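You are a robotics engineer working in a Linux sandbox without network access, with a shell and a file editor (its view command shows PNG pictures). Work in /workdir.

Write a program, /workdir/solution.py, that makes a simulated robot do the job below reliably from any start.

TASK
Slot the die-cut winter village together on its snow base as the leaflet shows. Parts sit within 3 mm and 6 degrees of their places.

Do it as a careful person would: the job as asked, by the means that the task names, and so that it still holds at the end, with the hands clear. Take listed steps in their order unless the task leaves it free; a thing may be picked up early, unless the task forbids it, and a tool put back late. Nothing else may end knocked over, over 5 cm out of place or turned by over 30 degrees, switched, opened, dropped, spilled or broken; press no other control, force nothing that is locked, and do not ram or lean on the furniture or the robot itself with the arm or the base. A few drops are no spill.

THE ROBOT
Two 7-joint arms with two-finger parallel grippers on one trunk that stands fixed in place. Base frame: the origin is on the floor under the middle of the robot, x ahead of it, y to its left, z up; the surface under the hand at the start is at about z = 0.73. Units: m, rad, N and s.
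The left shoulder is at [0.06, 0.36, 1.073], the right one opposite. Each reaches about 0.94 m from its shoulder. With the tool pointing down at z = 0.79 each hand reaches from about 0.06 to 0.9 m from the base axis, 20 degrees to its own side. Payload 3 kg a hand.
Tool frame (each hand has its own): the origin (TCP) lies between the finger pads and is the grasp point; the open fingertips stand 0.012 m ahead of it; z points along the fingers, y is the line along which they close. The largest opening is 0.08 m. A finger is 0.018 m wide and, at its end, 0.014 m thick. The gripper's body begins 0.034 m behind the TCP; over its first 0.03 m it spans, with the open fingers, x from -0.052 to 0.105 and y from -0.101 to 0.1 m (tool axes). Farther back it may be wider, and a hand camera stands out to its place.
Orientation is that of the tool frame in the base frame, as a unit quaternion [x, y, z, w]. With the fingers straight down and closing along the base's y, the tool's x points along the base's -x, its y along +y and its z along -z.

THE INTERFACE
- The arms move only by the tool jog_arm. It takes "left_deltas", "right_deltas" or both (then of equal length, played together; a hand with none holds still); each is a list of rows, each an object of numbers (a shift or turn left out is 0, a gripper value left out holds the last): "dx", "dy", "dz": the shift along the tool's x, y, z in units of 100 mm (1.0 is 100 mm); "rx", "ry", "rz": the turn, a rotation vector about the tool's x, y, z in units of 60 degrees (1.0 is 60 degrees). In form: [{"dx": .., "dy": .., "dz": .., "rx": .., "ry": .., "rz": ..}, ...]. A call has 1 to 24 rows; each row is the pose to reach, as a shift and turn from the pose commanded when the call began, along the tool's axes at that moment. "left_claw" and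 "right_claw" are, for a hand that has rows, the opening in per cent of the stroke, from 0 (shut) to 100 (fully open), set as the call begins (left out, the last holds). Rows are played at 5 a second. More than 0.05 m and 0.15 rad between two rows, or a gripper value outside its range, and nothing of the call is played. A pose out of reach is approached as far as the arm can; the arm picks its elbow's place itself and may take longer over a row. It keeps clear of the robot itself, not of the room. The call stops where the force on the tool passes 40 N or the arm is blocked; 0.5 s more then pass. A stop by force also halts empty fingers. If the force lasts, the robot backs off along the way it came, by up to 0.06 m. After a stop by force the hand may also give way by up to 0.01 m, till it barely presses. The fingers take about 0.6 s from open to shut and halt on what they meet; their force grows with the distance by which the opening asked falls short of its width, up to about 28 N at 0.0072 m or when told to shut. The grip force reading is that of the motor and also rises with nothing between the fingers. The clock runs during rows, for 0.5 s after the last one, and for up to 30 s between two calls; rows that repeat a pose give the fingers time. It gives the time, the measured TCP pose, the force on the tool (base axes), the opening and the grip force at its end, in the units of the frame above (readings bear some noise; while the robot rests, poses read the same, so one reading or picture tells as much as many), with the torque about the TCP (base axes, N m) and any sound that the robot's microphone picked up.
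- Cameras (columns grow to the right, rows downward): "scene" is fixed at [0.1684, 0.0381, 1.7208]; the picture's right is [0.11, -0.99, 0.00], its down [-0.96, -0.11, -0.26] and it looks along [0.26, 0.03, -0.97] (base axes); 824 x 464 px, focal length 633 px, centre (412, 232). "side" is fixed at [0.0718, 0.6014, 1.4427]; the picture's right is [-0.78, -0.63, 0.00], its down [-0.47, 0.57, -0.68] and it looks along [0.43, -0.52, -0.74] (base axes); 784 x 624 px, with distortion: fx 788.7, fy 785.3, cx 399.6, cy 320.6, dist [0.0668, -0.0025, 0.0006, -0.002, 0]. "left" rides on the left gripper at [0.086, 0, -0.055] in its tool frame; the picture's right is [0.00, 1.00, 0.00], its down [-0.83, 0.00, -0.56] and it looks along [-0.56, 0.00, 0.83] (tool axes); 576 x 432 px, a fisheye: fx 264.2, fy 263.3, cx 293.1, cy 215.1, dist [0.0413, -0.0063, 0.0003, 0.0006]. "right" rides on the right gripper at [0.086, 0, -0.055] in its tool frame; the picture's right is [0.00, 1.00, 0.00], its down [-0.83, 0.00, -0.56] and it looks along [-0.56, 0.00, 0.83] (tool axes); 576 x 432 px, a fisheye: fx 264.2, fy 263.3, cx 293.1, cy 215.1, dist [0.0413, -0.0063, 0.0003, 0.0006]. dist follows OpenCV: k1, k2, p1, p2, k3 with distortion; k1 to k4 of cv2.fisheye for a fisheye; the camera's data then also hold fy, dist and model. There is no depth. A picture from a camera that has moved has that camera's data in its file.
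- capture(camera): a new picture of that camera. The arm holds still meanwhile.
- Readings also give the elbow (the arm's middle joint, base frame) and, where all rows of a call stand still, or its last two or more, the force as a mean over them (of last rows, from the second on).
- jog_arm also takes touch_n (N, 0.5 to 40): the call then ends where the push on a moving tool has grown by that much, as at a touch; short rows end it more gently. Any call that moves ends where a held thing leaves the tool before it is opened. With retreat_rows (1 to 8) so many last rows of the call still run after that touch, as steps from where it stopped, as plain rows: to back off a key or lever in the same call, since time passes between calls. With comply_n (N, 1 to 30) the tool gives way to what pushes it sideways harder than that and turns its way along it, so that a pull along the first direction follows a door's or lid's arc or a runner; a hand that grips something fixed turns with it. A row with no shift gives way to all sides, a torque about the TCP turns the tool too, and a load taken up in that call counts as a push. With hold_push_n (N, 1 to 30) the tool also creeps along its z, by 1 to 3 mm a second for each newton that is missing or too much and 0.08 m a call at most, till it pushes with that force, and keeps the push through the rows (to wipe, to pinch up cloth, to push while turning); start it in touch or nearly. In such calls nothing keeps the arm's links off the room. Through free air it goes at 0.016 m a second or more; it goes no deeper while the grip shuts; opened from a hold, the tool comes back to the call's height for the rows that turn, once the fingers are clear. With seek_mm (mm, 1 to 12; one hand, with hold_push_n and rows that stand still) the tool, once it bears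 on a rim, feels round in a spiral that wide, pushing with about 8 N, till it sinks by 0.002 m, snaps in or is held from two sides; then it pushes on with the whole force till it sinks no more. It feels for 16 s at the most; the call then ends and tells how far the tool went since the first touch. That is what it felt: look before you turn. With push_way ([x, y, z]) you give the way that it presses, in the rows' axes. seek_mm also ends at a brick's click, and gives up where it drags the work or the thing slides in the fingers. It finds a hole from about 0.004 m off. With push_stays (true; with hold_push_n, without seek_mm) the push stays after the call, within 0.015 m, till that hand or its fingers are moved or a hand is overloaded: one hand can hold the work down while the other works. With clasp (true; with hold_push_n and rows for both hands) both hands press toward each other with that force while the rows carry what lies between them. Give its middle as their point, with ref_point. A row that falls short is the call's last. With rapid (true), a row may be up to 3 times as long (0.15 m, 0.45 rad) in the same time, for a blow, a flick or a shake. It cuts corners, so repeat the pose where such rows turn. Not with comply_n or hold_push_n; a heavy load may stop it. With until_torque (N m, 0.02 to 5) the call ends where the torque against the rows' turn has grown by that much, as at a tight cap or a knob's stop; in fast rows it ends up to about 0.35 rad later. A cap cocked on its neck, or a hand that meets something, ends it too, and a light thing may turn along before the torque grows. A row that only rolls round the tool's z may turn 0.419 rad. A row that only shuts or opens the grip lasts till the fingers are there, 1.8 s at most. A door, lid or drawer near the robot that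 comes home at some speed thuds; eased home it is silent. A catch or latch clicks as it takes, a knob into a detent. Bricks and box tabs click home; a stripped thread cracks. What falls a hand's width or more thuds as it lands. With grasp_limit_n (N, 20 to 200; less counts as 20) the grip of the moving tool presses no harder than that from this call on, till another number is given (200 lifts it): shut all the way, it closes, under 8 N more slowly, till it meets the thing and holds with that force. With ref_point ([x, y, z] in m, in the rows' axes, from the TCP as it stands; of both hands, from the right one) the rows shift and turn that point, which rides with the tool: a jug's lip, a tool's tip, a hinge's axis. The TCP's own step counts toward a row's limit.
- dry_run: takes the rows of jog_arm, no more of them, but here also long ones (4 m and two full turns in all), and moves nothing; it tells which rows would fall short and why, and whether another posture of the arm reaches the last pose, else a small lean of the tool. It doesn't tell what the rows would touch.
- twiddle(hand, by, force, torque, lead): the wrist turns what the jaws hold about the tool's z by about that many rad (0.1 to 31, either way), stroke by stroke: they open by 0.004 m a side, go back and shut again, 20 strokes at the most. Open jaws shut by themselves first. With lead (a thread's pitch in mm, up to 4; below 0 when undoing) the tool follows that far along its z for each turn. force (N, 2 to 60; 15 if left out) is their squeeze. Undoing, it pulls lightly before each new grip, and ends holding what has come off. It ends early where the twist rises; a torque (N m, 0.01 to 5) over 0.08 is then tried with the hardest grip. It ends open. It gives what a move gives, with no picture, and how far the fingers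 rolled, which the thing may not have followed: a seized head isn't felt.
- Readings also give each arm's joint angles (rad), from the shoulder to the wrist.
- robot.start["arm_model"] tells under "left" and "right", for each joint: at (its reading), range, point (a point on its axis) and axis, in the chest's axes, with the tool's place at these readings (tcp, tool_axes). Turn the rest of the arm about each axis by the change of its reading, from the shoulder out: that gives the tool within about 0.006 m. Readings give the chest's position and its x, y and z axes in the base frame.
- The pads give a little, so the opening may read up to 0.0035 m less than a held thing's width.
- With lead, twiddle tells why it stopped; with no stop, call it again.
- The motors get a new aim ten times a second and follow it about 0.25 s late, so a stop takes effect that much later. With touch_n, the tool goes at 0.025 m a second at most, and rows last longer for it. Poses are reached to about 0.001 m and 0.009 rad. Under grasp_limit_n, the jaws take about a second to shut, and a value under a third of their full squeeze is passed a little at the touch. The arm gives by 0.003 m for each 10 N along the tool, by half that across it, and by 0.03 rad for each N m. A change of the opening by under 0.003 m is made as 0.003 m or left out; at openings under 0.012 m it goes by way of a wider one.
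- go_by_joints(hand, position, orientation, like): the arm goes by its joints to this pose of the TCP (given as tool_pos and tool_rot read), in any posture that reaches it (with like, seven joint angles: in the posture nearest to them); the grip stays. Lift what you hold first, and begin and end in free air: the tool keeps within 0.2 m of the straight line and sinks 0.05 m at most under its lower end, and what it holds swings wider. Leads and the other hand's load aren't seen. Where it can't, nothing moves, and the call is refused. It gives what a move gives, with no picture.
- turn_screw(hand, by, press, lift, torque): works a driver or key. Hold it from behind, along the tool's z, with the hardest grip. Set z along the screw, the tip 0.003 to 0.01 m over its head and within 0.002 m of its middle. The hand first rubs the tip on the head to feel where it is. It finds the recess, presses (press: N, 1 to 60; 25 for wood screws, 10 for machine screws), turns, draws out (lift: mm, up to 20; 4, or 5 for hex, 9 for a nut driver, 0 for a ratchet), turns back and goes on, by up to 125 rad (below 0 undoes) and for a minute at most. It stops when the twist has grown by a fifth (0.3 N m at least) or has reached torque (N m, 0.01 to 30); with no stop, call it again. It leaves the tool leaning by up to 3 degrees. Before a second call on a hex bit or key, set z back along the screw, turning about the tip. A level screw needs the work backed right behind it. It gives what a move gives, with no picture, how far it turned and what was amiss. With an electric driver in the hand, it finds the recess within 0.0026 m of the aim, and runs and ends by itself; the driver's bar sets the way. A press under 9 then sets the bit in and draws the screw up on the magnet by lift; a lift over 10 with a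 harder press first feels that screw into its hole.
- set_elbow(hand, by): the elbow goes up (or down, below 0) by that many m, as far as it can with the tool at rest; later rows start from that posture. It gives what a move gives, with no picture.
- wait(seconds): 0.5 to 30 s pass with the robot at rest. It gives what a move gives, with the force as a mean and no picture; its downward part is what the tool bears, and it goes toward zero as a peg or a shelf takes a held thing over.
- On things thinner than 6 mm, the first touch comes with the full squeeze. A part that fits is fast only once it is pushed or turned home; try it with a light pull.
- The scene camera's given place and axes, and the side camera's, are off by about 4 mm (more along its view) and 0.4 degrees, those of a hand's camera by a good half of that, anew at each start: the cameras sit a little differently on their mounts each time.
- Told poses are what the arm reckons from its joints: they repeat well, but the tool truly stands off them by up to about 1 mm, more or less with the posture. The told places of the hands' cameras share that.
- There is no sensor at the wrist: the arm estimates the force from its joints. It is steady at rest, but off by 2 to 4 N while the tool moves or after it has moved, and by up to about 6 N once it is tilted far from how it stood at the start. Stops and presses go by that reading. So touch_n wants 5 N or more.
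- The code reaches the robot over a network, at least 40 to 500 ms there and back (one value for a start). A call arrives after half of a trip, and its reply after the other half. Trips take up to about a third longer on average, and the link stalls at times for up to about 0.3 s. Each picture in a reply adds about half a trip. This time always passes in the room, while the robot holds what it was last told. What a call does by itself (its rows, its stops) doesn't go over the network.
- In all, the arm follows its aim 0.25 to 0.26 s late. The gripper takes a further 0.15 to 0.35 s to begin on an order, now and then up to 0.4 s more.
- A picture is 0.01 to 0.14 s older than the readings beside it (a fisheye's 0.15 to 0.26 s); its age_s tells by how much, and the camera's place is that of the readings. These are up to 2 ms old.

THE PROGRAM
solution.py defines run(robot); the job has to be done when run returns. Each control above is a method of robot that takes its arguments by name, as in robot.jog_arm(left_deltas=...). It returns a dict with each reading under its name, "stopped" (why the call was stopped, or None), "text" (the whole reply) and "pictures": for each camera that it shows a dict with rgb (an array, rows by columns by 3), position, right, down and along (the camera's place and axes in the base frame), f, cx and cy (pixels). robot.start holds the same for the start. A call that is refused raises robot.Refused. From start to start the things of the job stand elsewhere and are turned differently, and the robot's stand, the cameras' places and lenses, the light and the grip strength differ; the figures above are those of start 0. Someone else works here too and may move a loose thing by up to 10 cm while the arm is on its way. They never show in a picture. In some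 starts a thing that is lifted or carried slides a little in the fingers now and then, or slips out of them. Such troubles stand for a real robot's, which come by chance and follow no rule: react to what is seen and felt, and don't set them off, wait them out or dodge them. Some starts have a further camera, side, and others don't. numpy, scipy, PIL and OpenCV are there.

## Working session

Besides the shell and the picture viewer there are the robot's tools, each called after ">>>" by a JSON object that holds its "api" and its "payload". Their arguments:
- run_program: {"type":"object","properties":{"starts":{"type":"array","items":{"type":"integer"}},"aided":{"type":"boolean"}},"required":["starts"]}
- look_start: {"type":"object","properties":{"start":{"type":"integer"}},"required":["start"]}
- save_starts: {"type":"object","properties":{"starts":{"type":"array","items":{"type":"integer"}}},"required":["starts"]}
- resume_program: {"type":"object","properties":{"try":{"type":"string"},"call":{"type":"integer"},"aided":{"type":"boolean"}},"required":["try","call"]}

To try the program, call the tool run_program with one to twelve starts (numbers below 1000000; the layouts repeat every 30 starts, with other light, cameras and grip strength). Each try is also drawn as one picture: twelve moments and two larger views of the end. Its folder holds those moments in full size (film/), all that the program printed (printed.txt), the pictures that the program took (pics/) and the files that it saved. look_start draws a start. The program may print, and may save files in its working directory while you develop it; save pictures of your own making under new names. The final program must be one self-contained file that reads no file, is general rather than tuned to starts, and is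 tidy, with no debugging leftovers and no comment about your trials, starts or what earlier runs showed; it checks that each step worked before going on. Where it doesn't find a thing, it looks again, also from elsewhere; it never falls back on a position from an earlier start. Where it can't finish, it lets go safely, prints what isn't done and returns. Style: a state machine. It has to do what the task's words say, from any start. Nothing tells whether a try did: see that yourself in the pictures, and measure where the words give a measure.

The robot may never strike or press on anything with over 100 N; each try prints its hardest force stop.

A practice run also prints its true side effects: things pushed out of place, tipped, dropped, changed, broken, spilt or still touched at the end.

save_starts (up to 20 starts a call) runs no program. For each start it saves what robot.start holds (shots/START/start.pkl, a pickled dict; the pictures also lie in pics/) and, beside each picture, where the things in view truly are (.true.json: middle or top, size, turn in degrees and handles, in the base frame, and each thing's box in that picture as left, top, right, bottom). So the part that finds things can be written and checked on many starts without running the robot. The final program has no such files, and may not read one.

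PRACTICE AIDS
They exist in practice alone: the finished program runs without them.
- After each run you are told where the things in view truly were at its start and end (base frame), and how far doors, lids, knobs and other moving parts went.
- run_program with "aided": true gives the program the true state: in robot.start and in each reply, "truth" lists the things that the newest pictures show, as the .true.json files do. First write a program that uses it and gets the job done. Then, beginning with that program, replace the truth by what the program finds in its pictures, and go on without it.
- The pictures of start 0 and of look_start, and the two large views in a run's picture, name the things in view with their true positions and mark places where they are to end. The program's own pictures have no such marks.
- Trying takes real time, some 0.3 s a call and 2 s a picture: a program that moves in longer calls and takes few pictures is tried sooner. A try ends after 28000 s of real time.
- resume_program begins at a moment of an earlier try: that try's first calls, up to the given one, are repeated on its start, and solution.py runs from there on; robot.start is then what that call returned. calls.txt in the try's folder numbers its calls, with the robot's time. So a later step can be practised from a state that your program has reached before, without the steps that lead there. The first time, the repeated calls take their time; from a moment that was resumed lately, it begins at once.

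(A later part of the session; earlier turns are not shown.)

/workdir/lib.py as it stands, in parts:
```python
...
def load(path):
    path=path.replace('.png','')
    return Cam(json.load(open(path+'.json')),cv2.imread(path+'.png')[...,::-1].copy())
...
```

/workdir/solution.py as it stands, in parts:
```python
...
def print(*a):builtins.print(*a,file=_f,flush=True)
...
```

```bash
cd /workdir; ls; wc -l *.py; ls runs
```

```text
an_slip.py
bundle.py
calfit.py
exp_head.py
fit_004_start0.pkl
fit_004_start3.pkl
lib.py
pics
runs
shots
solution.py
start0
util_montage.py
v
   15 an_slip.py
   47 bundle.py
   67 calfit.py
   39 exp_head.py
   52 lib.py
   75 solution.py
   11 util_montage.py
  306 total
003_start0
004_start0
004_start3
005_start0
006_start0
007_start1
007_start10
007_start16
007_start18
007_start2
007_start27
007_start29
007_start4
007_start5
007_start7
```

```bash
cd /workdir; cat lib.py; cat exp_head.py; cat calfit.py
```

```text
import json, cv2, numpy as np, pickle
from scipy.spatial.transform import Rotation as Rot
class Cam:
    def __init__(s, d, rgb=None):
        s.p=np.array(d['position'],float)
        R=np.array([d['right'],d['down'],d['along']],float).T
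        U,_,Vt=np.linalg.svd(R); s.R=U@Vt
        s.fx=d['f']; s.fy=d.get('fy',d['f']); s.cx=d['cx']; s.cy=d['cy']
        s.k=np.array(d.get('dist',[0]*5),float); s.fish=d.get('model')=='fisheye'
        s.rgb=d.get('rgb') if rgb is None else rgb
    def project(s,P):
        q=(np.asarray(P,float)-s.p)@s.R
        x,y,z=q[...,0],q[...,1],q[...,2]
        if s.fish:
            r=np.hypot(x,y)+1e-12; t=np.arctan2(r,z); t2=t*t; k=s.k
            g=t*(1+t2*(k[0]+t2*(k[1]+t2*(k[2]+t2*k[3]))))/r
            a,b=x*g,y*g
        else:
            x,y=x/z,y/z; r2=x*x+y*y; k1,k2,p1,p2,k3=s.k
            g=1+r2*(k1+r2*(k2+r2*k3))
            a=x*g+2*p1*x*y+p2*(r2+2*x*x); b=y*g+p1*(r2+2*y*y)+2*p2*x*y
        return np.stack([s.fx*a+s.cx,s.fy*b+s.cy],-1)
    def ray(s,uv):
        uv=np.asarray(uv,float); a=(uv[...,0]-s.cx)/s.fx; b=(uv[...,1]-s.cy)/s.fy
        if s.fish:
            rd=np.hypot(a,b)+1e-12; t=rd.copy(); k=s.k
            for _ in range(10):
                t2=t*t; t=rd/(1+t2*(k[0]+t2*(k[1]+t2*(k[2]+t2*k[3]))))
            d=np.stack([np.sin(t)*a/rd,np.sin(t)*b/rd,np.cos(t)],-1)
        else:
            x,y=a.copy(),b.copy(); k1,k2,p1,p2,k3=s.k
            for _ in range(10):
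                r2=x*x+y*y; g=1+r2*(k1+r2*(k2+r2*k3))
                x,y=(a-2*p1*x*y-p2*(r2+2*x*x))/g,(b-p1*(r2+2*y*y)-2*p2*x*y)/g
            d=np.stack([x,y,np.ones_like(x)],-1); d/=np.linalg.norm(d,axis=-1,keepdims=True)
        return d@s.R.T
    def onz(s,uv,z):
        d=s.ray(uv); return s.p+d*((z-s.p[2])/d[...,2])[...,None]
    def ortho(s,o,ex,ey,nx,ny,res,interp=cv2.INTER_CUBIC):
        I,J=np.meshgrid(np.arange(nx),np.arange(ny))
        P=np.array(o)+I[...,None]*res*np.array(ex)+J[...,None]*res*np.array(ey)
        uv=s.project(P).astype(np.float32)
        return cv2.remap(s.rgb,uv[...,0],uv[...,1],interp)
def load(path):
    path=path.replace('.png','')
    return Cam(json.load(open(path+'.json')),cv2.imread(path+'.png')[...,::-1].copy())
def tri(cams,uvs):
    A=np.zeros((3,3));b=np.zeros(3)
    for c,uv in zip(cams,uvs):
        d=c.ray(uv);M=np.eye(3)-np.outer(d,d);A+=M;b+=M@c.p
    return np.linalg.solve(A,b)
def save(name,rgb): cv2.imwrite(name,np.ascontiguousarray(rgb[...,::-1]) if rgb.ndim==3 else rgb)
import numpy as np, math, pickle
from scipy.spatial.transform import Rotation as Rot
DOWN=Rot.from_quat([0,1,0,0])
LOG=[]
def ori(yaw=0,pitch=0,roll=0):
    return Rot.from_euler('z',yaw,degrees=True)*Rot.from_euler('y',-pitch,degrees=True)*Rot.from_euler('x',roll,degrees=True)*DOWN
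def dump():
    pickle.dump(LOG,open('log.pkl','wb'))
class Arm:
    def __init__(s,robot,side):
        s.r=robot;s.side=side;s.last=robot.start;s.sync()
    def sync(s):
        s.p=np.array(s.last[s.side+'_tool_pos']);s.R=Rot.from_quat(s.last[s.side+'_tool_rot'])
    def go(s,p,R=None,claw=None,step=0.04,hold=1,say=False,**kw):
        p=np.array(p,float);R=s.R if R is None else R
        dr=(s.R.inv()*R).as_rotvec()
        n=max(1,math.ceil(np.linalg.norm(p-s.p)/step),math.ceil(np.linalg.norm(dr)/0.13))
        P=[(s.p+(p-s.p)*k/n,s.R*Rot.from_rotvec(dr*k/n)) for k in range(1,n+1)]+[(p,R)]*hold
        while P:
            part,P=P[:24],P[24:]
            rows=[]
            for q,Q in part:
                d=s.R.inv().apply(q-s.p)*10; w=(s.R.inv()*Q).as_rotvec()/(math.pi/3)
                rows.append(dict(zip(('dx','dy','dz','rx','ry','rz'),map(float,[*d,*w]))))
            a={s.side+'_deltas':rows}
            if claw is not None:a[s.side+'_claw']=claw
            out=s.r.jog_arm(**a,**kw)
            s.p,s.R=part[-1]
            if out['stopped']:break
        s.last=out
        if say or out['stopped'] or np.linalg.norm(np.array(out[s.side+'_tool_pos'])-p)>0.003:
            print(s.side[0],'cmd',(p*1000).round(1),'err',((np.array(out[s.side+'_tool_pos'])-p)*1000).round(1),((R.inv()*Rot.from_quat(out[s.side+'_tool_rot'])).as_rotvec()*1000).round(0),'F',out[s.side+'_wrist_force'],'w',out[s.side+'_width'],out[s.side+'_gripper_force'],out['stopped'],out['t'],[l for l in out['text'].split('\n') if not l.startswith(('left','right','chest','t:'))])
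        return out
    def camat(s,c,R,**kw):
        return s.go(np.array(c)-R.apply([0.086,0,-0.055]),R,**kw)
    def pic(s,tag=''):
        o=s.r.capture(camera=s.side)
        LOG.append(dict(tag=tag,side=s.side,cmd=(s.p.copy(),s.R.as_quat()),read={k:v for k,v in s.last.items() if k not in('pictures','arm_model')},pic=o['pictures'][s.side],truth=o.get('truth'),keys=list(o)))
        return o
from lib import *
from scipy.ndimage import map_coordinates, gaussian_filter1d
from scipy.optimize import least_squares
# base frame: X = depth (v), Y = left (-u)
W=3.2
RECT=[(53,45,W,20.6),(53,-45,W,20.6),(26,112,W,18.6),(-34,108,W,18.6),(26,-112,W,18.6),(-38,-106,W,12.6)]
for y in(48,-48): RECT+=[(26.5,y,W,24.6),(-18.5,y,W,24.6),(4,y+22.5,24.6,W),(4,y-22.5,24.6,W)]
RECT+=[(4,48,36,36),(4,-48,36,36),(0,0,130,280)]
def samples():
    P=[];N=[];I=[]
    for i,(x,y,a,b) in enumerate(RECT):
        for e,(n,h,l) in enumerate([((1,0),a,b),((-1,0),a,b),((0,1),b,a),((0,-1),b,a)]):
            n=np.array(n,float);t=np.array([-n[1],n[0]])
            m=30 if i==16 else 2
            ss=[0] if l<5 else np.linspace(-l/2+m,l/2-m,int((l-2*m)/(6 if i==16 else 2))+1)
            for s in ss: P.append([*(np.array([x,y])+n*h/2+t*s),0]);N.append([*(n*(-1 if i==16 else 1)),0]);I.append((i,e))
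    return np.array(P)*1e-3,np.array(N),np.array(I)
P,N,I=samples()
def measure(c,R,t,reach=2.5):
    g=c.rgb.astype(np.float32).min(2)
    X=P@R.T+t;uv=c.project(X);nn=N@R.T;tt=np.cross([0,0,1],N)@R.T
    d=c.project(X+tt*1e-4)-uv;d/=np.linalg.norm(d,axis=1,keepdims=True);n=np.stack([d[:,1],-d[:,0]],1)
    dn=((c.project(X+nn*1e-4)-uv)*n).sum(1);n*=np.sign(dn)[:,None];sc=np.abs(dn)*10
    s=np.arange(-reach-2,reach+2.01,.25)
    Q=uv[:,None]+n[:,None]*s[None,:,None]
    pr=map_coordinates(g,[Q[...,1],Q[...,0]],order=3,mode='nearest')
    gr=gaussian_filter1d(pr,2,axis=1,order=1)*4
    k=gr[:,8:-8].argmax(1)+8;r=np.arange(len(k));a,b,cc=gr[r,k-1],gr[r,k],gr[r,k+1]
    off=s[k]+.25*.5*(a-cc)/np.minimum(a-2*b+cc,-1e-9)
    ok=(b>12)&(k>8)&(k<len(s)-9)&(uv[:,0]>8)&(uv[:,0]<568)&(uv[:,1]>8)&(uv[:,1]<262)&(np.hypot(uv[:,0]-c.cx,uv[:,1]-c.cy)<265)&(sc>1.0)
    return uv+n*off[:,None],n,ok,sc
def coarse(c,ctr):
    o=c.ortho(ctr+[-.1,-.18,0],[1,0,0],[0,1,0],200,360,.001,cv2.INTER_LINEAR).astype(np.float32).min(2)
    o=o-cv2.GaussianBlur(o,(0,0),6)
    best=(-1e9,)
    for a in np.radians(np.arange(-8,8.1,1)):
        T=np.zeros((140*4,290*4),np.float32).T.copy()
        Rz=np.array([[np.cos(a),-np.sin(a)],[np.sin(a),np.cos(a)]])
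        for x,y,w,h in RECT[:16]:
            q=(np.array([[x-w/2,y-h/2],[x+w/2,y-h/2],[x+w/2,y+h/2],[x-w/2,y+h/2]])@Rz.T+[70,145])*4
            cv2.fillPoly(T,[q.round().astype(np.int32)],-1)
        T=cv2.resize(T,None,fx=.25,fy=.25,interpolation=cv2.INTER_AREA);T-=cv2.GaussianBlur(T,(0,0),6)
        m=cv2.matchTemplate(o,T,cv2.TM_CCORR);_,v,_,l=cv2.minMaxLoc(m)
        if v>best[0]:best=(v,a,l)
    return Rot.from_euler('z',best[1]).as_matrix(),ctr+[-.1+(best[2][0]+69.5)*1e-3,-.18+(best[2][1]+144.5)*1e-3,0]
def fit(c,R,t):
    for reach in(5,3,2,1.5):
        q,n,ok,sc=measure(c,R,t,reach)
        def f(x):
            X=P[ok]@(Rot.from_rotvec(x[:3]).as_matrix()@R).T+t+x[3:6]
            return ((c.project(X)-q[ok])*n[ok]).sum(1)+x[6]
        r=least_squares(f,np.zeros(7),loss='cauchy',f_scale=reach/6,x_scale=[.01]*3+[.001]*3+[1])
        R=Rot.from_rotvec(r.x[:3]).as_matrix()@R;t=t+r.x[3:6]
    return R,t,r.x[6],r.fun,ok,q,n,sc
if __name__=='__main__':
    import sys
    for run,ctr in(('004_start0',[.49,.05,.756]),('004_start3',[.54,0,.756])):
        LOG=pickle.load(open(f'runs/{run}/log.pkl','rb'));out=[]
        R0,t0=coarse(Cam(LOG[0]['pic']),np.array(ctr))
        R0,t0,*_=fit(Cam(LOG[0]['pic']),R0,t0)
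        for l in LOG:
            c=Cam(l['pic']);R,t=coarse(c,np.array(ctr))
            if np.linalg.norm(t-t0)>.012:R,t=R0,t0
            R,t,b,res,ok,q,n,sc=fit(c,R,t)
            out.append(dict(l=l,R=R,t=t,b=b,res=res,ok=ok,q=q,n=n,sc=sc))
            if l['side']=='left' and run[-1]=='0' or len(out)%6==0:print(l['side'],l['tag'],(t*1000).round(2),np.degrees(Rot.from_matrix(R).as_rotvec()).round(2),round(b,2),ok.sum(),np.median(np.abs(res)).round(3))
        pickle.dump(out,open(f'fit_{run}.pkl','wb'))
```

View /workdir/start0/pics/000_scene.png

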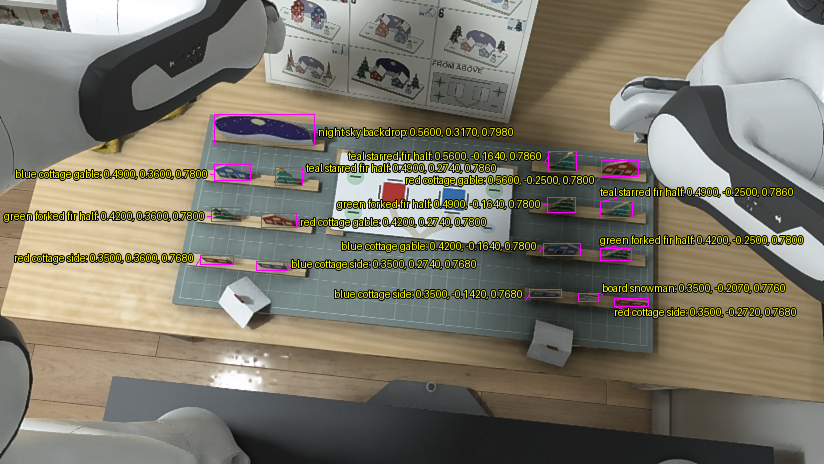

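```bash
cd /workdir; cat solution.py; cat bundle.py; ls runs/007_start5; ls v | head -80; cat util_montage.py
```

```text
import numpy as np, math, pickle
from scipy.spatial.transform import Rotation as Rot
DOWN=Rot.from_quat([0,1,0,0])
LOG=[]
def ori(yaw=0,pitch=0,roll=0):
    return Rot.from_euler('z',yaw,degrees=True)*Rot.from_euler('y',-pitch,degrees=True)*Rot.from_euler('x',roll,degrees=True)*DOWN
def dump():
    pickle.dump(LOG,open('log.pkl','wb'))
class Arm:
    def __init__(s,robot,side):
        s.r=robot;s.side=side;s.last=robot.start;s.sync()
    def sync(s):
        s.p=np.array(s.last[s.side+'_tool_pos']);s.R=Rot.from_quat(s.last[s.side+'_tool_rot'])
    def go(s,p,R=None,claw=None,step=0.04,hold=1,say=False,**kw):
        p=np.array(p,float);R=s.R if R is None else R
        dr=(s.R.inv()*R).as_rotvec()
        n=max(1,math.ceil(np.linalg.norm(p-s.p)/step),math.ceil(np.linalg.norm(dr)/0.13))
        P=[(s.p+(p-s.p)*k/n,s.R*Rot.from_rotvec(dr*k/n)) for k in range(1,n+1)]+[(p,R)]*hold
        while P:
            part,P=P[:24],P[24:]
            rows=[]
            for q,Q in part:
                d=s.R.inv().apply(q-s.p)*10; w=(s.R.inv()*Q).as_rotvec()/(math.pi/3)
                rows.append(dict(zip(('dx','dy','dz','rx','ry','rz'),map(float,[*d,*w]))))
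            a={s.side+'_deltas':rows}
            if claw is not None:a[s.side+'_claw']=claw
            out=s.r.jog_arm(**a,**kw)
            s.p,s.R=part[-1]
            if out['stopped']:break
        s.last=out
        if say or out['stopped'] or np.linalg.norm(np.array(out[s.side+'_tool_pos'])-p)>0.003:
            print(s.side[0],'cmd',(p*1000).round(1),'err',((np.array(out[s.side+'_tool_pos'])-p)*1000).round(1),((R.inv()*Rot.from_quat(out[s.side+'_tool_rot'])).as_rotvec()*1000).round(0),'F',out[s.side+'_wrist_force'],'w',out[s.side+'_width'],out[s.side+'_gripper_force'],out['stopped'],out['t'],[l for l in out['text'].split('\n') if not l.startswith(('left','right','chest','t:'))])
        return out
    def camat(s,c,R,**kw):
        return s.go(np.array(c)-R.apply([0.086,0,-0.055]),R,**kw)
    def pic(s,tag=''):
        o=s.r.capture(camera=s.side)
        LOG.append(dict(tag=tag,side=s.side,cmd=(s.p.copy(),s.R.as_quat()),read={k:v for k,v in s.last.items() if k not in('pictures','arm_model')},pic=o['pictures'][s.side],truth=o.get('truth'),keys=list(o)))
        return o
import builtins
_f=open('out.txt','w')
def print(*a):builtins.print(*a,file=_f,flush=True)
def run(robot):
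    L=Arm(robot,'left');R=Arm(robot,'right')
    T=robot.start['truth']
    b=[t for t in T if 'backdrop' in t['name']][0]['centre']
    c=np.array([b[0]-0.07,b[1]-0.267,0.757])
    for A,sg in((L,1),(R,-1)):
        A.go([A.p[0],sg*.22,1.06],ori());A.go([.5,sg*.22,1.06],ori());A.pic('over')
    for A,sg,O in((L,1,R),(R,-1,L)):
        O.go([0.45,-sg*0.42,1.05],ori())
        for dy in(.25,.08):
            A.go(c+[-.09,dy*sg,.17],ori());A.pic('front')
        for yaw in(0,-90,-180):
            A.go(c+[0,0,.13],ori(sg*yaw));A.pic('cal')
        A.go(c+[0,sg*.2,.17],ori())
    for A,sg,O in((L,1,R),(R,-1,L)):
        O.go([0.45,-sg*0.42,1.05],ori())
        for t in sorted([t for t in T if (t['centre'][1]-c[1])*sg>0],key=lambda t:-t['centre'][0]):
            x,y,_=t['centre'];top=t['foot_top_z'][1];z=top-0.003;n=t['name']
            A.go([x,y,.91],ori(),claw=100);A.go([x,y,.88]);A.pic(n+' look')
            A.go([x,y,.90],ori(-90*sg),claw=25);A.go([x,y,z+.015]);A.go([x,y,z])
            A.go([x,y,z],claw=0,hold=4);o=A.pic(n+' shut')
            A.go([x,y,z+.02],step=.01);A.go([x,y,z+.11])
            h=c+[-.02,sg*.05,z-.756+.11]
            A.go(h);A.go(h-[0,0,.09]);o=A.pic(n+' hover')
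            A.go(h);A.go([x,y,z+.11]);a=A.go([x,y,z+.012]);o=A.pic(n+' return')
            if a[A.side+'_width']>.002:
                p0=A.p.copy();e=robot.jog_arm(**{A.side+'_deltas':[dict(dz=.01*k) for k in range(1,13)]},touch_n=8)
                A.p=p0+[0,0,-.012] if not e['stopped'] else p0+[0,0,e[A.side+'_tool_pos'][2]-a[A.side+'_tool_pos'][2]]
            A.go(A.p,claw=25,hold=4);A.go([x,y,.92])
        A.go([0.45,sg*0.42,1.05],ori())
    for l in LOG:
        if not l['tag'].endswith(('look','over','front','cal','hover','shut')):l['pic'].pop('rgb')
    dump()
from calfit import *
import copy
AM=pickle.load(open('shots/0/start.pkl','rb'))['arm_model']
def axes(side,q):
    m=AM[side];R=np.eye(3);t=np.zeros(3);out=[]
    for a,p,q0,qq in zip(m['axis'],m['point'],m['at'],q):
        a=np.array(a)/np.linalg.norm(a);p=np.array(p)
        out.append((R@a,R@p+t+[0,0,1.073]))
        r=Rot.from_rotvec(a*(qq-q0)).as_matrix();t=t+R@(p-r@p);R=R@r
    return out
for run in('004_start0','004_start3'):
  O=pickle.load(open(f'fit_{run}.pkl','rb'))
  for side in('left','right'):
    V=[o for o in O if o['l']['side']==side and o['ok'].sum()>200 and np.median(np.abs(o['res']))<.2]
    V=[o for o in V if o['l']['tag']=='cal']+[o for o in V if o['l']['tag']!='cal'][::3]
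    cams=[Cam(o['l']['pic']) for o in V];AX=[axes(side,o['l']['read'][side+'_joint angles']) for o in V]
    R0,t0=V[0]['R'],V[0]['t']
    def cam(i,x,mode):
        c=copy.copy(cams[i])
        c.p=c.p+c.R@x[9:12]*1e-3;c.R=c.R@Rot.from_rotvec(x[6:9]*1e-3).as_matrix()
        if 'j' in mode:
            w=sum(a*d*1e-3 for (a,p),d in zip(AX[i],x[13:20]));c.p=c.p+sum(np.cross(a,c.p-p)*d*1e-3 for (a,p),d in zip(AX[i],x[13:20]));c.R=Rot.from_rotvec(w).as_matrix()@c.R
        if 'k' in mode: c.cx+=x[20];c.cy+=x[21];c.fx*=1+x[22]*1e-3;c.fy*=1+x[22]*1e-3
        return c
    def f(x,mode):
        R=Rot.from_rotvec(x[:3]*1e-3).as_matrix()@R0;t=t0+x[3:6]*1e-3;X=P@R.T+t;r=[]
        for i,o in enumerate(V):
            ok=o['ok'];r.append(((cam(i,x,mode).project(X[ok])-o['q'][ok])*o['n'][ok]).sum(1)+o['b'])
        return np.concatenate(r+[x[13:]*.02])
    for mode in('','k','jk'):
        r=least_squares(f,np.zeros(23),args=(mode,),loss='cauchy',f_scale=.3,diff_step=None)
        x=r.x;R=Rot.from_rotvec(x[:3]*1e-3).as_matrix()@R0;t=t0+x[3:6]*1e-3
        # per-view residual shift at the base
        sh=[]
        for i,o in enumerate(V):
            c=cam(i,x,mode);ok=o['ok']
            g=lambda y:((c.project(P[ok]@(Rot.from_rotvec([0,0,y[3]*1e-3]).as_matrix()@R).T+t+y[:3]*1e-3)-o['q'][ok])*o['n'][ok]).sum(1)+o['b']
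            sh.append(least_squares(g,np.zeros(4),loss='cauchy',f_scale=.3).x)
        print(run,side,mode,len(V),'med',np.median(np.abs(r.fun)).round(3),'base',(t*1e3).round(2),np.degrees(Rot.from_matrix(R).as_rotvec()).round(2),'eye',x[6:12].round(2),'J',x[13:20].round(1),'K',x[20:].round(2),'shift sd',np.std(sh,0).round(3))
    if side=='left':
        k=0;acc={}
        for o in V:
            ok=o['ok'];rr=r.fun[k:k+ok.sum()];k+=ok.sum()
            for (i,e),v,s in zip(I[ok],rr,o['sc'][ok]):acc.setdefault((i,e),[]).append(-v/s)
        for i,q in enumerate(RECT):
            m=[np.median(acc.get((i,e),[np.nan]))*(-1 if i==16 else 1) for e in range(4)]
            if run[-1]=='3':print(i,np.round([q[0]+(m[0]-m[1])/2,q[1]+(m[2]-m[3])/2,q[2]+m[0]+m[1],q[3]+m[2]+m[3]],2))
calls.txt
film
film.png
log.pkl
out.txt
pics
printed.txt
solution.py
a.png
b.png
import sys, cv2, numpy as np
def montage(ims, cols, labels=None):
    h=max(i.shape[0] for i in ims); w=max(i.shape[1] for i in ims)
    rows=(len(ims)+cols-1)//cols
    M=np.zeros((rows*h,cols*w,3),np.uint8)
    for k,i in enumerate(ims):
        if i.ndim==2: i=cv2.cvtColor(i,cv2.COLOR_GRAY2BGR)
        i=np.ascontiguousarray(i).copy()
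        if labels: cv2.putText(i,str(labels[k]),(3,14),0,0.5,(0,255,255),1)
        M[(k//cols)*h:(k//cols)*h+i.shape[0],(k%cols)*w:(k%cols)*w+i.shape[1]]=i
    return M
```

```bash
cd /workdir; for s in 5 27 29 1 16; do echo == $s; cut -c1-420 runs/007_start$s/out.txt | head -8; done; head -5 runs/007_start5/calls.txt | cut -c1-300; cat runs/007_start5/printed.txt | head
```

```text
== 5
r cmd [ 350. -157.  900.] err [-0.3 -0.8 -7.6] [  4.   7. 367.] F [-0.5, -1.5, -0.6] w 0.0205 0.1 stopped in row 12 (right hand): the arm was blocked (forearm on something outside); the commanded pose is now the measured one 558.9 ['the right forearm leant on something, up to 56 N', 'hardest press of base, trunk or arm so far: 54 N', 'stops so far: 1', 'stopped in row 12 (right hand): the arm was blocked (forearm on 
r cmd [ 350. -157.  816.] err [ 0.7 -1.4 -7.7] [  3.   9. 365.] F [-0.3, -0.6, -1.5] w 0.0205 0.1 None 560.8 ['hardest press of base, trunk or arm so far: 54 N', 'stops so far: 1']
r cmd [ 350. -157.  801.] err [ 0.6 -1.1 -7.8] [  4.  10. 365.] F [0.2, -0.4, 0.7] w 0.0205 0.1 None 561.9 ['hardest press of base, trunk or arm so far: 54 N', 'stops so far: 1']
r cmd [ 350. -157.  801.] err [-0.6 -1.  -7.9] [  0.  11. 344.] F [-2.6, -0.1, -0.3] w 0.007 38.3 None 564.0 ['hardest press of base, trunk or arm so far: 54 N', 'stops so far: 1']
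r cmd [ 350. -157.  821.] err [ -0.5  -1.6 -10.4] [  0.   9. 348.] F [-1.7, 0.7, -19.1] w 0.0067 37.9 None 565.8 ['hardest press of base, trunk or arm so far: 54 N', 'stops so far: 1']
r cmd [ 350. -157.  911.] err [ -2.8   1.1 -22.1] [  1.  21. 324.] F [0.8, 6.3, -21.5] w 0.0057 38.0 stopped in row 4 (right hand): the arm was blocked (forearm on something outside); the commanded pose is now the measured one 568.0 ['the right forearm leant on something, up to 62 N', 'hardest press of base, trunk or arm so far: 54 N', 'stops so far: 2', 'stopped in row 4 (right hand): the arm was blocked (forearm on
r cmd [470.  50. 912.] err [ 56.1 -48.4 -26.5] [  0.  20. 325.] F [-0.7, 0.6, -1.9] w 0.0023 37.7 None 570.9 ['the right forearm leant on something, up to 16 N', 'heard: thud', 'hardest press of base, trunk or arm so far: 54 N', 'stops so far: 2']
r cmd [470.  50. 822.] err [ 56.4 -49.  -24.3] [  3.  20. 325.] F [1.0, 0.6, 2.0] w 0.0023 37.9 None 572.4 ['hardest press of base, trunk or arm so far: 54 N', 'stops so far: 2']
== 27
l cmd [590. 410. 809.] err [-0.4 -0.8  1.5] [-1.  1. -3.] F [0.7, 1.2, 2.3] w 0.0202 0.0 stopped in row 2 (left hand): the force on the tool passed its limit at 40 N (the readings are from after the stop); the commanded pose is now the measured one 88.7 ['stops so far: 1, the hardest at 40 N', 'stopped in row 2 (left hand): the force on the tool passed its limit at 40 N (the readings are from after the stop); the com
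l cmd [450. 410. 880.] err [ 0.3 -1.3  3.1] [-2.  8. -4.] F [-0.6, -0.1, 2.2] w 0.08 0.0 None 201.1 ['stops so far: 1, the hardest at 40 N']
l cmd [450. 410. 800.] err [-0.3 -1.1  2.8] [ 4. -1. -3.] F [-1.9, 1.1, 1.1] w 0.0195 0.1 None 206.0 ['stops so far: 1, the hardest at 40 N']
r cmd [ 450. -420. 1050.] err [  -0.8  225.4 -112.5] [   11.    -4. -1344.] F [-0.1, 0.6, 2.1] w 0.0203 0.1 stopped in row 4 (right hand): the arm was blocked (forearm on something outside); the commanded pose is now the measured one 533.7 ['the right forearm leant on something, up to 40 N', 'stops so far: 2, the hardest at 40 N', 'stopped in row 4 (right hand): the arm was blocked (forearm on something outside); the
== 29
l cmd [620. 100. 843.] err [ 0.1 -0.2 19.4] [0. 0. 3.] F [0.3, 0.1, -0.2] w 0.0 14.6 stopped in row 3 (left hand): the held thing left the tool; the commanded pose is now the measured one 136.8 ['stopped in row 3 (left hand): the held thing left the tool; the commanded pose is now the measured one']
l cmd [620. 100. 933.] err [ 0.  -0.1 19.7] [0. 0. 3.] F [1.5, -0.9, 0.1] w 0.0 14.6 None 138.6 []
l cmd [640. 274. 932.] err [ 0.6  0.5 19.1] [0. 0. 3.] F [-0.9, -0.6, -0.1] w 0.0 14.7 None 140.4 []
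l cmd [640. 274. 834.] err [-0.5 -0.6 19.1] [0. 0. 3.] F [1.3, 0.1, -0.1] w 0.0 14.6 None 141.9 []
l cmd [640. 274. 834.] err [-0.4 -0.5 19.5] [0. 0. 3.] F [1.5, -0.5, -0.1] w 0.0199 0.1 None 144.2 []
l cmd [640. 274. 920.] err [ 0.4 -0.9 19.6] [0. 0. 3.] F [-0.4, 0.4, -2.1] w 0.0199 0.0 None 145.7 []
l cmd [570. 274. 910.] err [ 0.3  0.1 19. ] [-2. -2.  6.] F [0.7, -0.2, 0.3] w 0.0796 0.0 None 149.2 []
l cmd [570. 274. 880.] err [ 0.3 -0.1 19.2] [-2. -2.  8.] F [-0.9, -0.7, 0.2] w 0.0796 0.1 None 150.3 []
== 1
== 16
1 1.1 s jog_arm
2 2.2 s jog_arm
3 2.4 s capture
4 4.0 s jog_arm
5 5.3 s jog_arm
```

```bash
cd /workdir; python -c "
import pickle,numpy as np
s=pickle.load(open('shots/0/start.pkl','rb'))
print(s.keys())
import pprint
for side in ('left','right'):
  m=s['arm_model'][side]
  for k,v in m.items(): print(side,k,v)
print(s['text'][:1500])
"
```

```text
dict_keys(['stopped', 'text', 't', 'left_tool_pos', 'left_tool_rot', 'left_wrist_force', 'left_moment', 'left_width', 'left_gripper_force', 'left_joint angles', 'left_elbow', 'right_tool_pos', 'right_tool_rot', 'right_wrist_force', 'right_moment', 'right_width', 'right_gripper_force', 'right_joint angles', 'right_elbow', 'chest position', 'chest axes', 'pictures', 'arm_model'])
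left at [0.04241, 0.02496, -0.00559, 2.26474, 0.0, 0.85242, 0.03752]
left range [[-2.86234, 2.86234], [-1.72788, 1.72788], [-2.86234, 2.86234], [0.10472, 3.03687], [-2.86234, 2.86234], [-0.57596, 3.12414], [-3.64774, 2.07694]]
left point [[0.06, 0.36, 0.0], [0.06, 0.36, 0.0], [0.0679, 0.3597, 0.3159], [0.1503, 0.3566, 0.3138], [0.4934, 0.344, 0.1231], [0.4934, 0.344, 0.1231], [0.5813, 0.3408, 0.0161]]
left axis [[0.0, 0.0, -1.0], [0.0424, 0.9991, 0.0], [-0.0249, 0.0011, -0.9997], [0.0368, 0.9993, 0.0001], [-0.7521, 0.0276, 0.6585], [0.0367, 0.9993, 0.0001], [0.0004, -0.0001, 1.0]]
left slides [False, False, False, False, False, False, False]
left tcp [0.5812, 0.3408, -0.0839]
left tool_axes [[-1.0, -0.0008, 0.0004], [-0.0008, 1.0, 0.0001], [-0.0004, 0.0001, -1.0]]
right at [0.12531, -0.15359, 0.10228, 2.42985, 0.02077, 0.86708, 0.21223]
right range [[-2.86234, 2.86234], [-1.72788, 1.72788], [-2.86234, 2.86234], [0.10472, 3.03687], [-2.86234, 2.86234], [-0.57596, 3.12414], [-3.64774, 2.07694]]
right point [[0.06, -0.36, 0.0], [0.06, -0.36, 0.0], [0.012, -0.366, 0.3123], [0.0914, -0.3476, 0.3248], [0.429, -0.2728, 0.1384], [0.429, -0.2728, 0.1384], [0.5147, -0.2542, 0.0312]]
right axis [[0.0, 0.0, 1.0], [-0.125, 0.9922, 0.0], [-0.1518, -0.0191, 0.9882], [-0.2244, 0.9744, -0.0156], [0.7437, 0.1609, -0.6489], [-0.2112, 0.9774, 0.0002], [-0.0024, -0.0003, -1.0]]
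right slides [False, False, False, False, False, False, False]
right tcp [0.5145, -0.2543, -0.0688]
right tool_axes [[-1.0, -0.0006, 0.0024], [-0.0006, 1.0, -0.0003], [-0.0024, -0.0003, -1.0]]
t: 0.0
left_tool_pos: [0.5812, 0.3409, 0.9891]
left_tool_rot: [0.0, 1.0, 0.0, 0.0]
left_wrist_force: [0.0, 0.0, 0.0]
left_moment: [0.0, 0.0, 0.0]
left_width: 0.0801
left_gripper_force: 0.0
left_joint angles: [0.042, 0.024, -0.005, 2.265, 0.0, 0.852, 0.037]
left_elbow: [0.15, 0.3569, 1.3869]
right_tool_pos: [0.5145, -0.2543, 1.0043]
right_tool_rot: [0.0, 1.0, 0.0, -0.001]
right_wrist_force: [0.0, 0.0, 0.0]
right_moment: [0.0, 0.0, 0.0]
right_width: 0.0801
right_gripper_force: 0.0
right_joint angles: [0.126, -0.154, 0.103, 2.429, 0.021, 0.867, 0.213]
right_elbow: [0.091, -0.348, 1.3979]
chest position: [0.0002, -0.0001, 1.0731]
chest axes: [[1.0, 0.0, 0.0], [0.0, 1.0, 0.0], [0.0, 0.0, 1.0]]
```

```bash
cd /workdir; python -c "
import pickle,numpy as np
for s in (5,27):
  L=pickle.load(open(f'runs/007_start{s}/log.pkl','rb'))
  print(s)
  for l in L:
    if l['side']=='right' and (l['tag'].endswith(('look','cal','over'))):
      r=l['read'];print(l['tag'][:26].ljust(26),np.round(r['right_tool_pos'],2),'elb',np.round(r['right_elbow'],2),np.round(r['right_joint angles'],2))
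"
```

```text
5
over                       [ 0.5  -0.22  1.06] elb [ 0.06 -0.36  1.4 ] [ 0.26 -0.24  0.05  2.37  0.01  1.01  0.3 ]
cal                        [0.49 0.1  0.89] elb [ 0.24 -0.23  1.31] [ 0.52  0.5   0.31  1.9  -0.21  0.77  0.96]
cal                        [0.49 0.1  0.89] elb [ 0.26 -0.25  1.31] [ 0.29  0.56  0.57  1.9  -0.41  0.8  -0.48]
cal                        [0.49 0.1  0.89] elb [ 0.3  -0.28  1.29] [ 0.07  0.67  0.83  1.88 -0.64  0.88 -1.92]
red cottage gable look     [ 0.56 -0.2   0.88] elb [ 0.21 -0.33  1.36] [ 0.02  0.25  0.29  2.31 -0.13  0.59  0.4 ]
red cottage gable hover    [0.47 0.05 0.83] elb [ 0.27 -0.26  1.31] [ 0.25  0.55  0.52  2.09 -0.47  0.62 -0.47]
teal starred fir half look [ 0.56 -0.11  0.88] elb [ 0.23 -0.31  1.35] [ 0.12  0.33  0.34  2.19 -0.18  0.64  0.58]
teal starred fir half hove [0.47 0.05 0.84] elb [ 0.27 -0.27  1.31] [ 0.18  0.54  0.61  2.09 -0.51  0.66 -0.45]
green forked fir half look [ 0.49 -0.11  0.88] elb [ 0.19 -0.32  1.37] [ 0.01  0.2   0.49  2.41 -0.18  0.56  0.65]
green forked fir half hove [0.47 0.05 0.83] elb [ 0.28 -0.28  1.3 ] [ 0.16  0.58  0.61  2.08 -0.55  0.64 -0.42]
teal starred fir half look [ 0.49 -0.2   0.88] elb [ 0.17 -0.34  1.38] [-0.29  0.11  0.63  2.54 -0.13  0.52  0.44]
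teal starred fir half hove [0.47 0.05 0.84] elb [ 0.28 -0.29  1.3 ] [ 0.09  0.58  0.7   2.08 -0.59  0.68 -0.39]
blue cottage gable look    [ 0.42 -0.11  0.88] elb [ 0.15 -0.33  1.38] [-0.57  0.09  1.15  2.61 -0.18  0.5   0.73]
blue cottage gable hover   [0.47 0.05 0.83] elb [ 0.3  -0.3   1.29] [ 0.03  0.65  0.76  2.06 -0.7   0.7  -0.32]
green forked fir half look [ 0.42 -0.2   0.88] elb [ 0.06 -0.22  1.37] [-0.94 -0.39  1.48  2.7   0.72  0.6  -0.09]
green forked fir half hove [0.47 0.05 0.83] elb [ 0.11 -0.11  1.28] [-1.53 -0.69  2.31  2.06  0.77  0.74 -1.29]
red cottage side look      [ 0.35 -0.22  0.88] elb [-0.04 -0.19  1.34] [-0.61 -0.66  1.31  2.89  1.03  0.76 -0.26]
red cottage side hover     [0.47 0.05 0.81] elb [ 0.12 -0.11  1.27] [-1.58 -0.73  2.37  2.05  0.8   0.7  -1.3 ]
blue cottage side look     [ 0.35 -0.09  0.88] elb [-0.06 -0.16  1.3 ] [-0.67 -0.78  1.57  2.65  1.12  0.89 -0.02]
blue cottage side hover    [0.47 0.05 0.81] elb [ 0.12 -0.11  1.27] [-1.58 -0.73  2.37  2.04  0.8   0.7  -1.3 ]
board snowman look         [ 0.35 -0.16  0.88] elb [ 0.12 -0.4   1.39] [-1.76  0.25  2.26  2.86 -0.43  0.47  0.91]
board snowman hover        [0.53 0.   0.8 ] elb [ 0.32 -0.32  1.26] [-0.05  0.74  0.71  2.   -0.77  0.71 -0.09]
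27
over                       [ 0.5  -0.22  1.06] elb [ 0.06 -0.35  1.4 ] [ 0.18 -0.25  0.12  2.37  0.04  1.01  0.28]
cal                        [0.59 0.1  0.89] elb [ 0.28 -0.21  1.27] [ 0.51  0.69  0.24  1.57 -0.2   0.91  0.83]
cal                        [0.59 0.1  0.89] elb [ 0.3  -0.24  1.26] [ 0.31  0.75  0.51  1.55 -0.42  0.96 -0.62]
cal                        [0.59 0.1  0.89] elb [ 0.33 -0.27  1.24] [ 0.13  0.84  0.75  1.53 -0.64  1.03 -2.08]
red cottage gable look     [ 0.66 -0.2   0.88] elb [ 0.27 -0.33  1.32] [ 0.08  0.47  0.19  1.95 -0.13  0.73  0.35]
red cottage gable hover    [0.57 0.05 0.83] elb [ 0.31 -0.26  1.26] [ 0.25  0.71  0.48  1.78 -0.46  0.76 -0.61]
teal starred fir half look [ 0.66 -0.11  0.88] elb [ 0.29 -0.3   1.3 ] [ 0.18  0.55  0.23  1.83 -0.18  0.78  0.5 ]
teal starred fir half hove [0.57 0.05 0.84] elb [ 0.3  -0.27  1.27] [ 0.22  0.7   0.51  1.78 -0.46  0.78 -0.61]
green forked fir half look [ 0.59 -0.11  0.88] elb [ 0.25 -0.31  1.34] [ 0.15  0.39  0.28  2.09 -0.18  0.68  0.55]
green forked fir half hove [0.57 0.05 0.83] elb [ 0.31 -0.26  1.26] [ 0.23  0.72  0.49  1.78 -0.48  0.76 -0.61]
teal starred fir half look [ 0.59 -0.2   0.88] elb [ 0.24 -0.34  1.35] [-0.01  0.32  0.3   2.21 -0.16  0.64  0.4 ]
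teal starred fir half hove [0.57 0.05 0.84] elb [ 0.31 -0.27  1.27] [ 0.18  0.71  0.55  1.78 -0.5   0.8  -0.59]
blue cottage gable look    [ 0.52 -0.11  0.88] elb [ 0.21 -0.32  1.36] [ 0.03  0.26  0.45  2.32 -0.21  0.6   0.64]
blue cottage gable hover   [0.57 0.05 0.83] elb [ 0.32 -0.27  1.26] [ 0.16  0.75  0.58  1.78 -0.56  0.78 -0.55]
green forked fir half look [ 0.52 -0.2   0.88] elb [ 0.19 -0.35  1.37] [-0.22  0.18  0.54  2.45 -0.18  0.54  0.46]
green forked fir half hove [0.57 0.05 0.83] elb [ 0.32 -0.28  1.25] [ 0.13  0.76  0.61  1.77 -0.59  0.8  -0.53]
red cottage side look      [ 0.45 -0.22  0.88] elb [ 0.13 -0.33  1.39] [-0.61 -0.03  0.96  2.69  0.05  0.47  0.3 ]
red cottage side hover     [0.57 0.05 0.8 ] elb [ 0.33 -0.28  1.24] [ 0.11  0.82  0.62  1.76 -0.66  0.78 -0.5 ]
blue cottage side look     [ 0.45 -0.09  0.88] elb [ 0.09 -0.2   1.35] [-1.29 -0.38  1.95  2.46  0.62  0.63  0.16]
blue cottage side hover    [0.57 0.05 0.8 ] elb [ 0.19 -0.11  1.24] [-1.88 -0.83  2.49  1.76  0.68  0.79 -1.29]
board snowman look         [ 0.45 -0.16  0.88] elb [ 0.13 -0.28  1.38] [-1.48 -0.12  2.    2.6   0.21  0.51  0.33]
board snowman hover        [0.57 0.05 0.82] elb [ 0.18 -0.11  1.24] [-1.84 -0.82  2.44  1.76  0.7   0.82 -1.31]
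```

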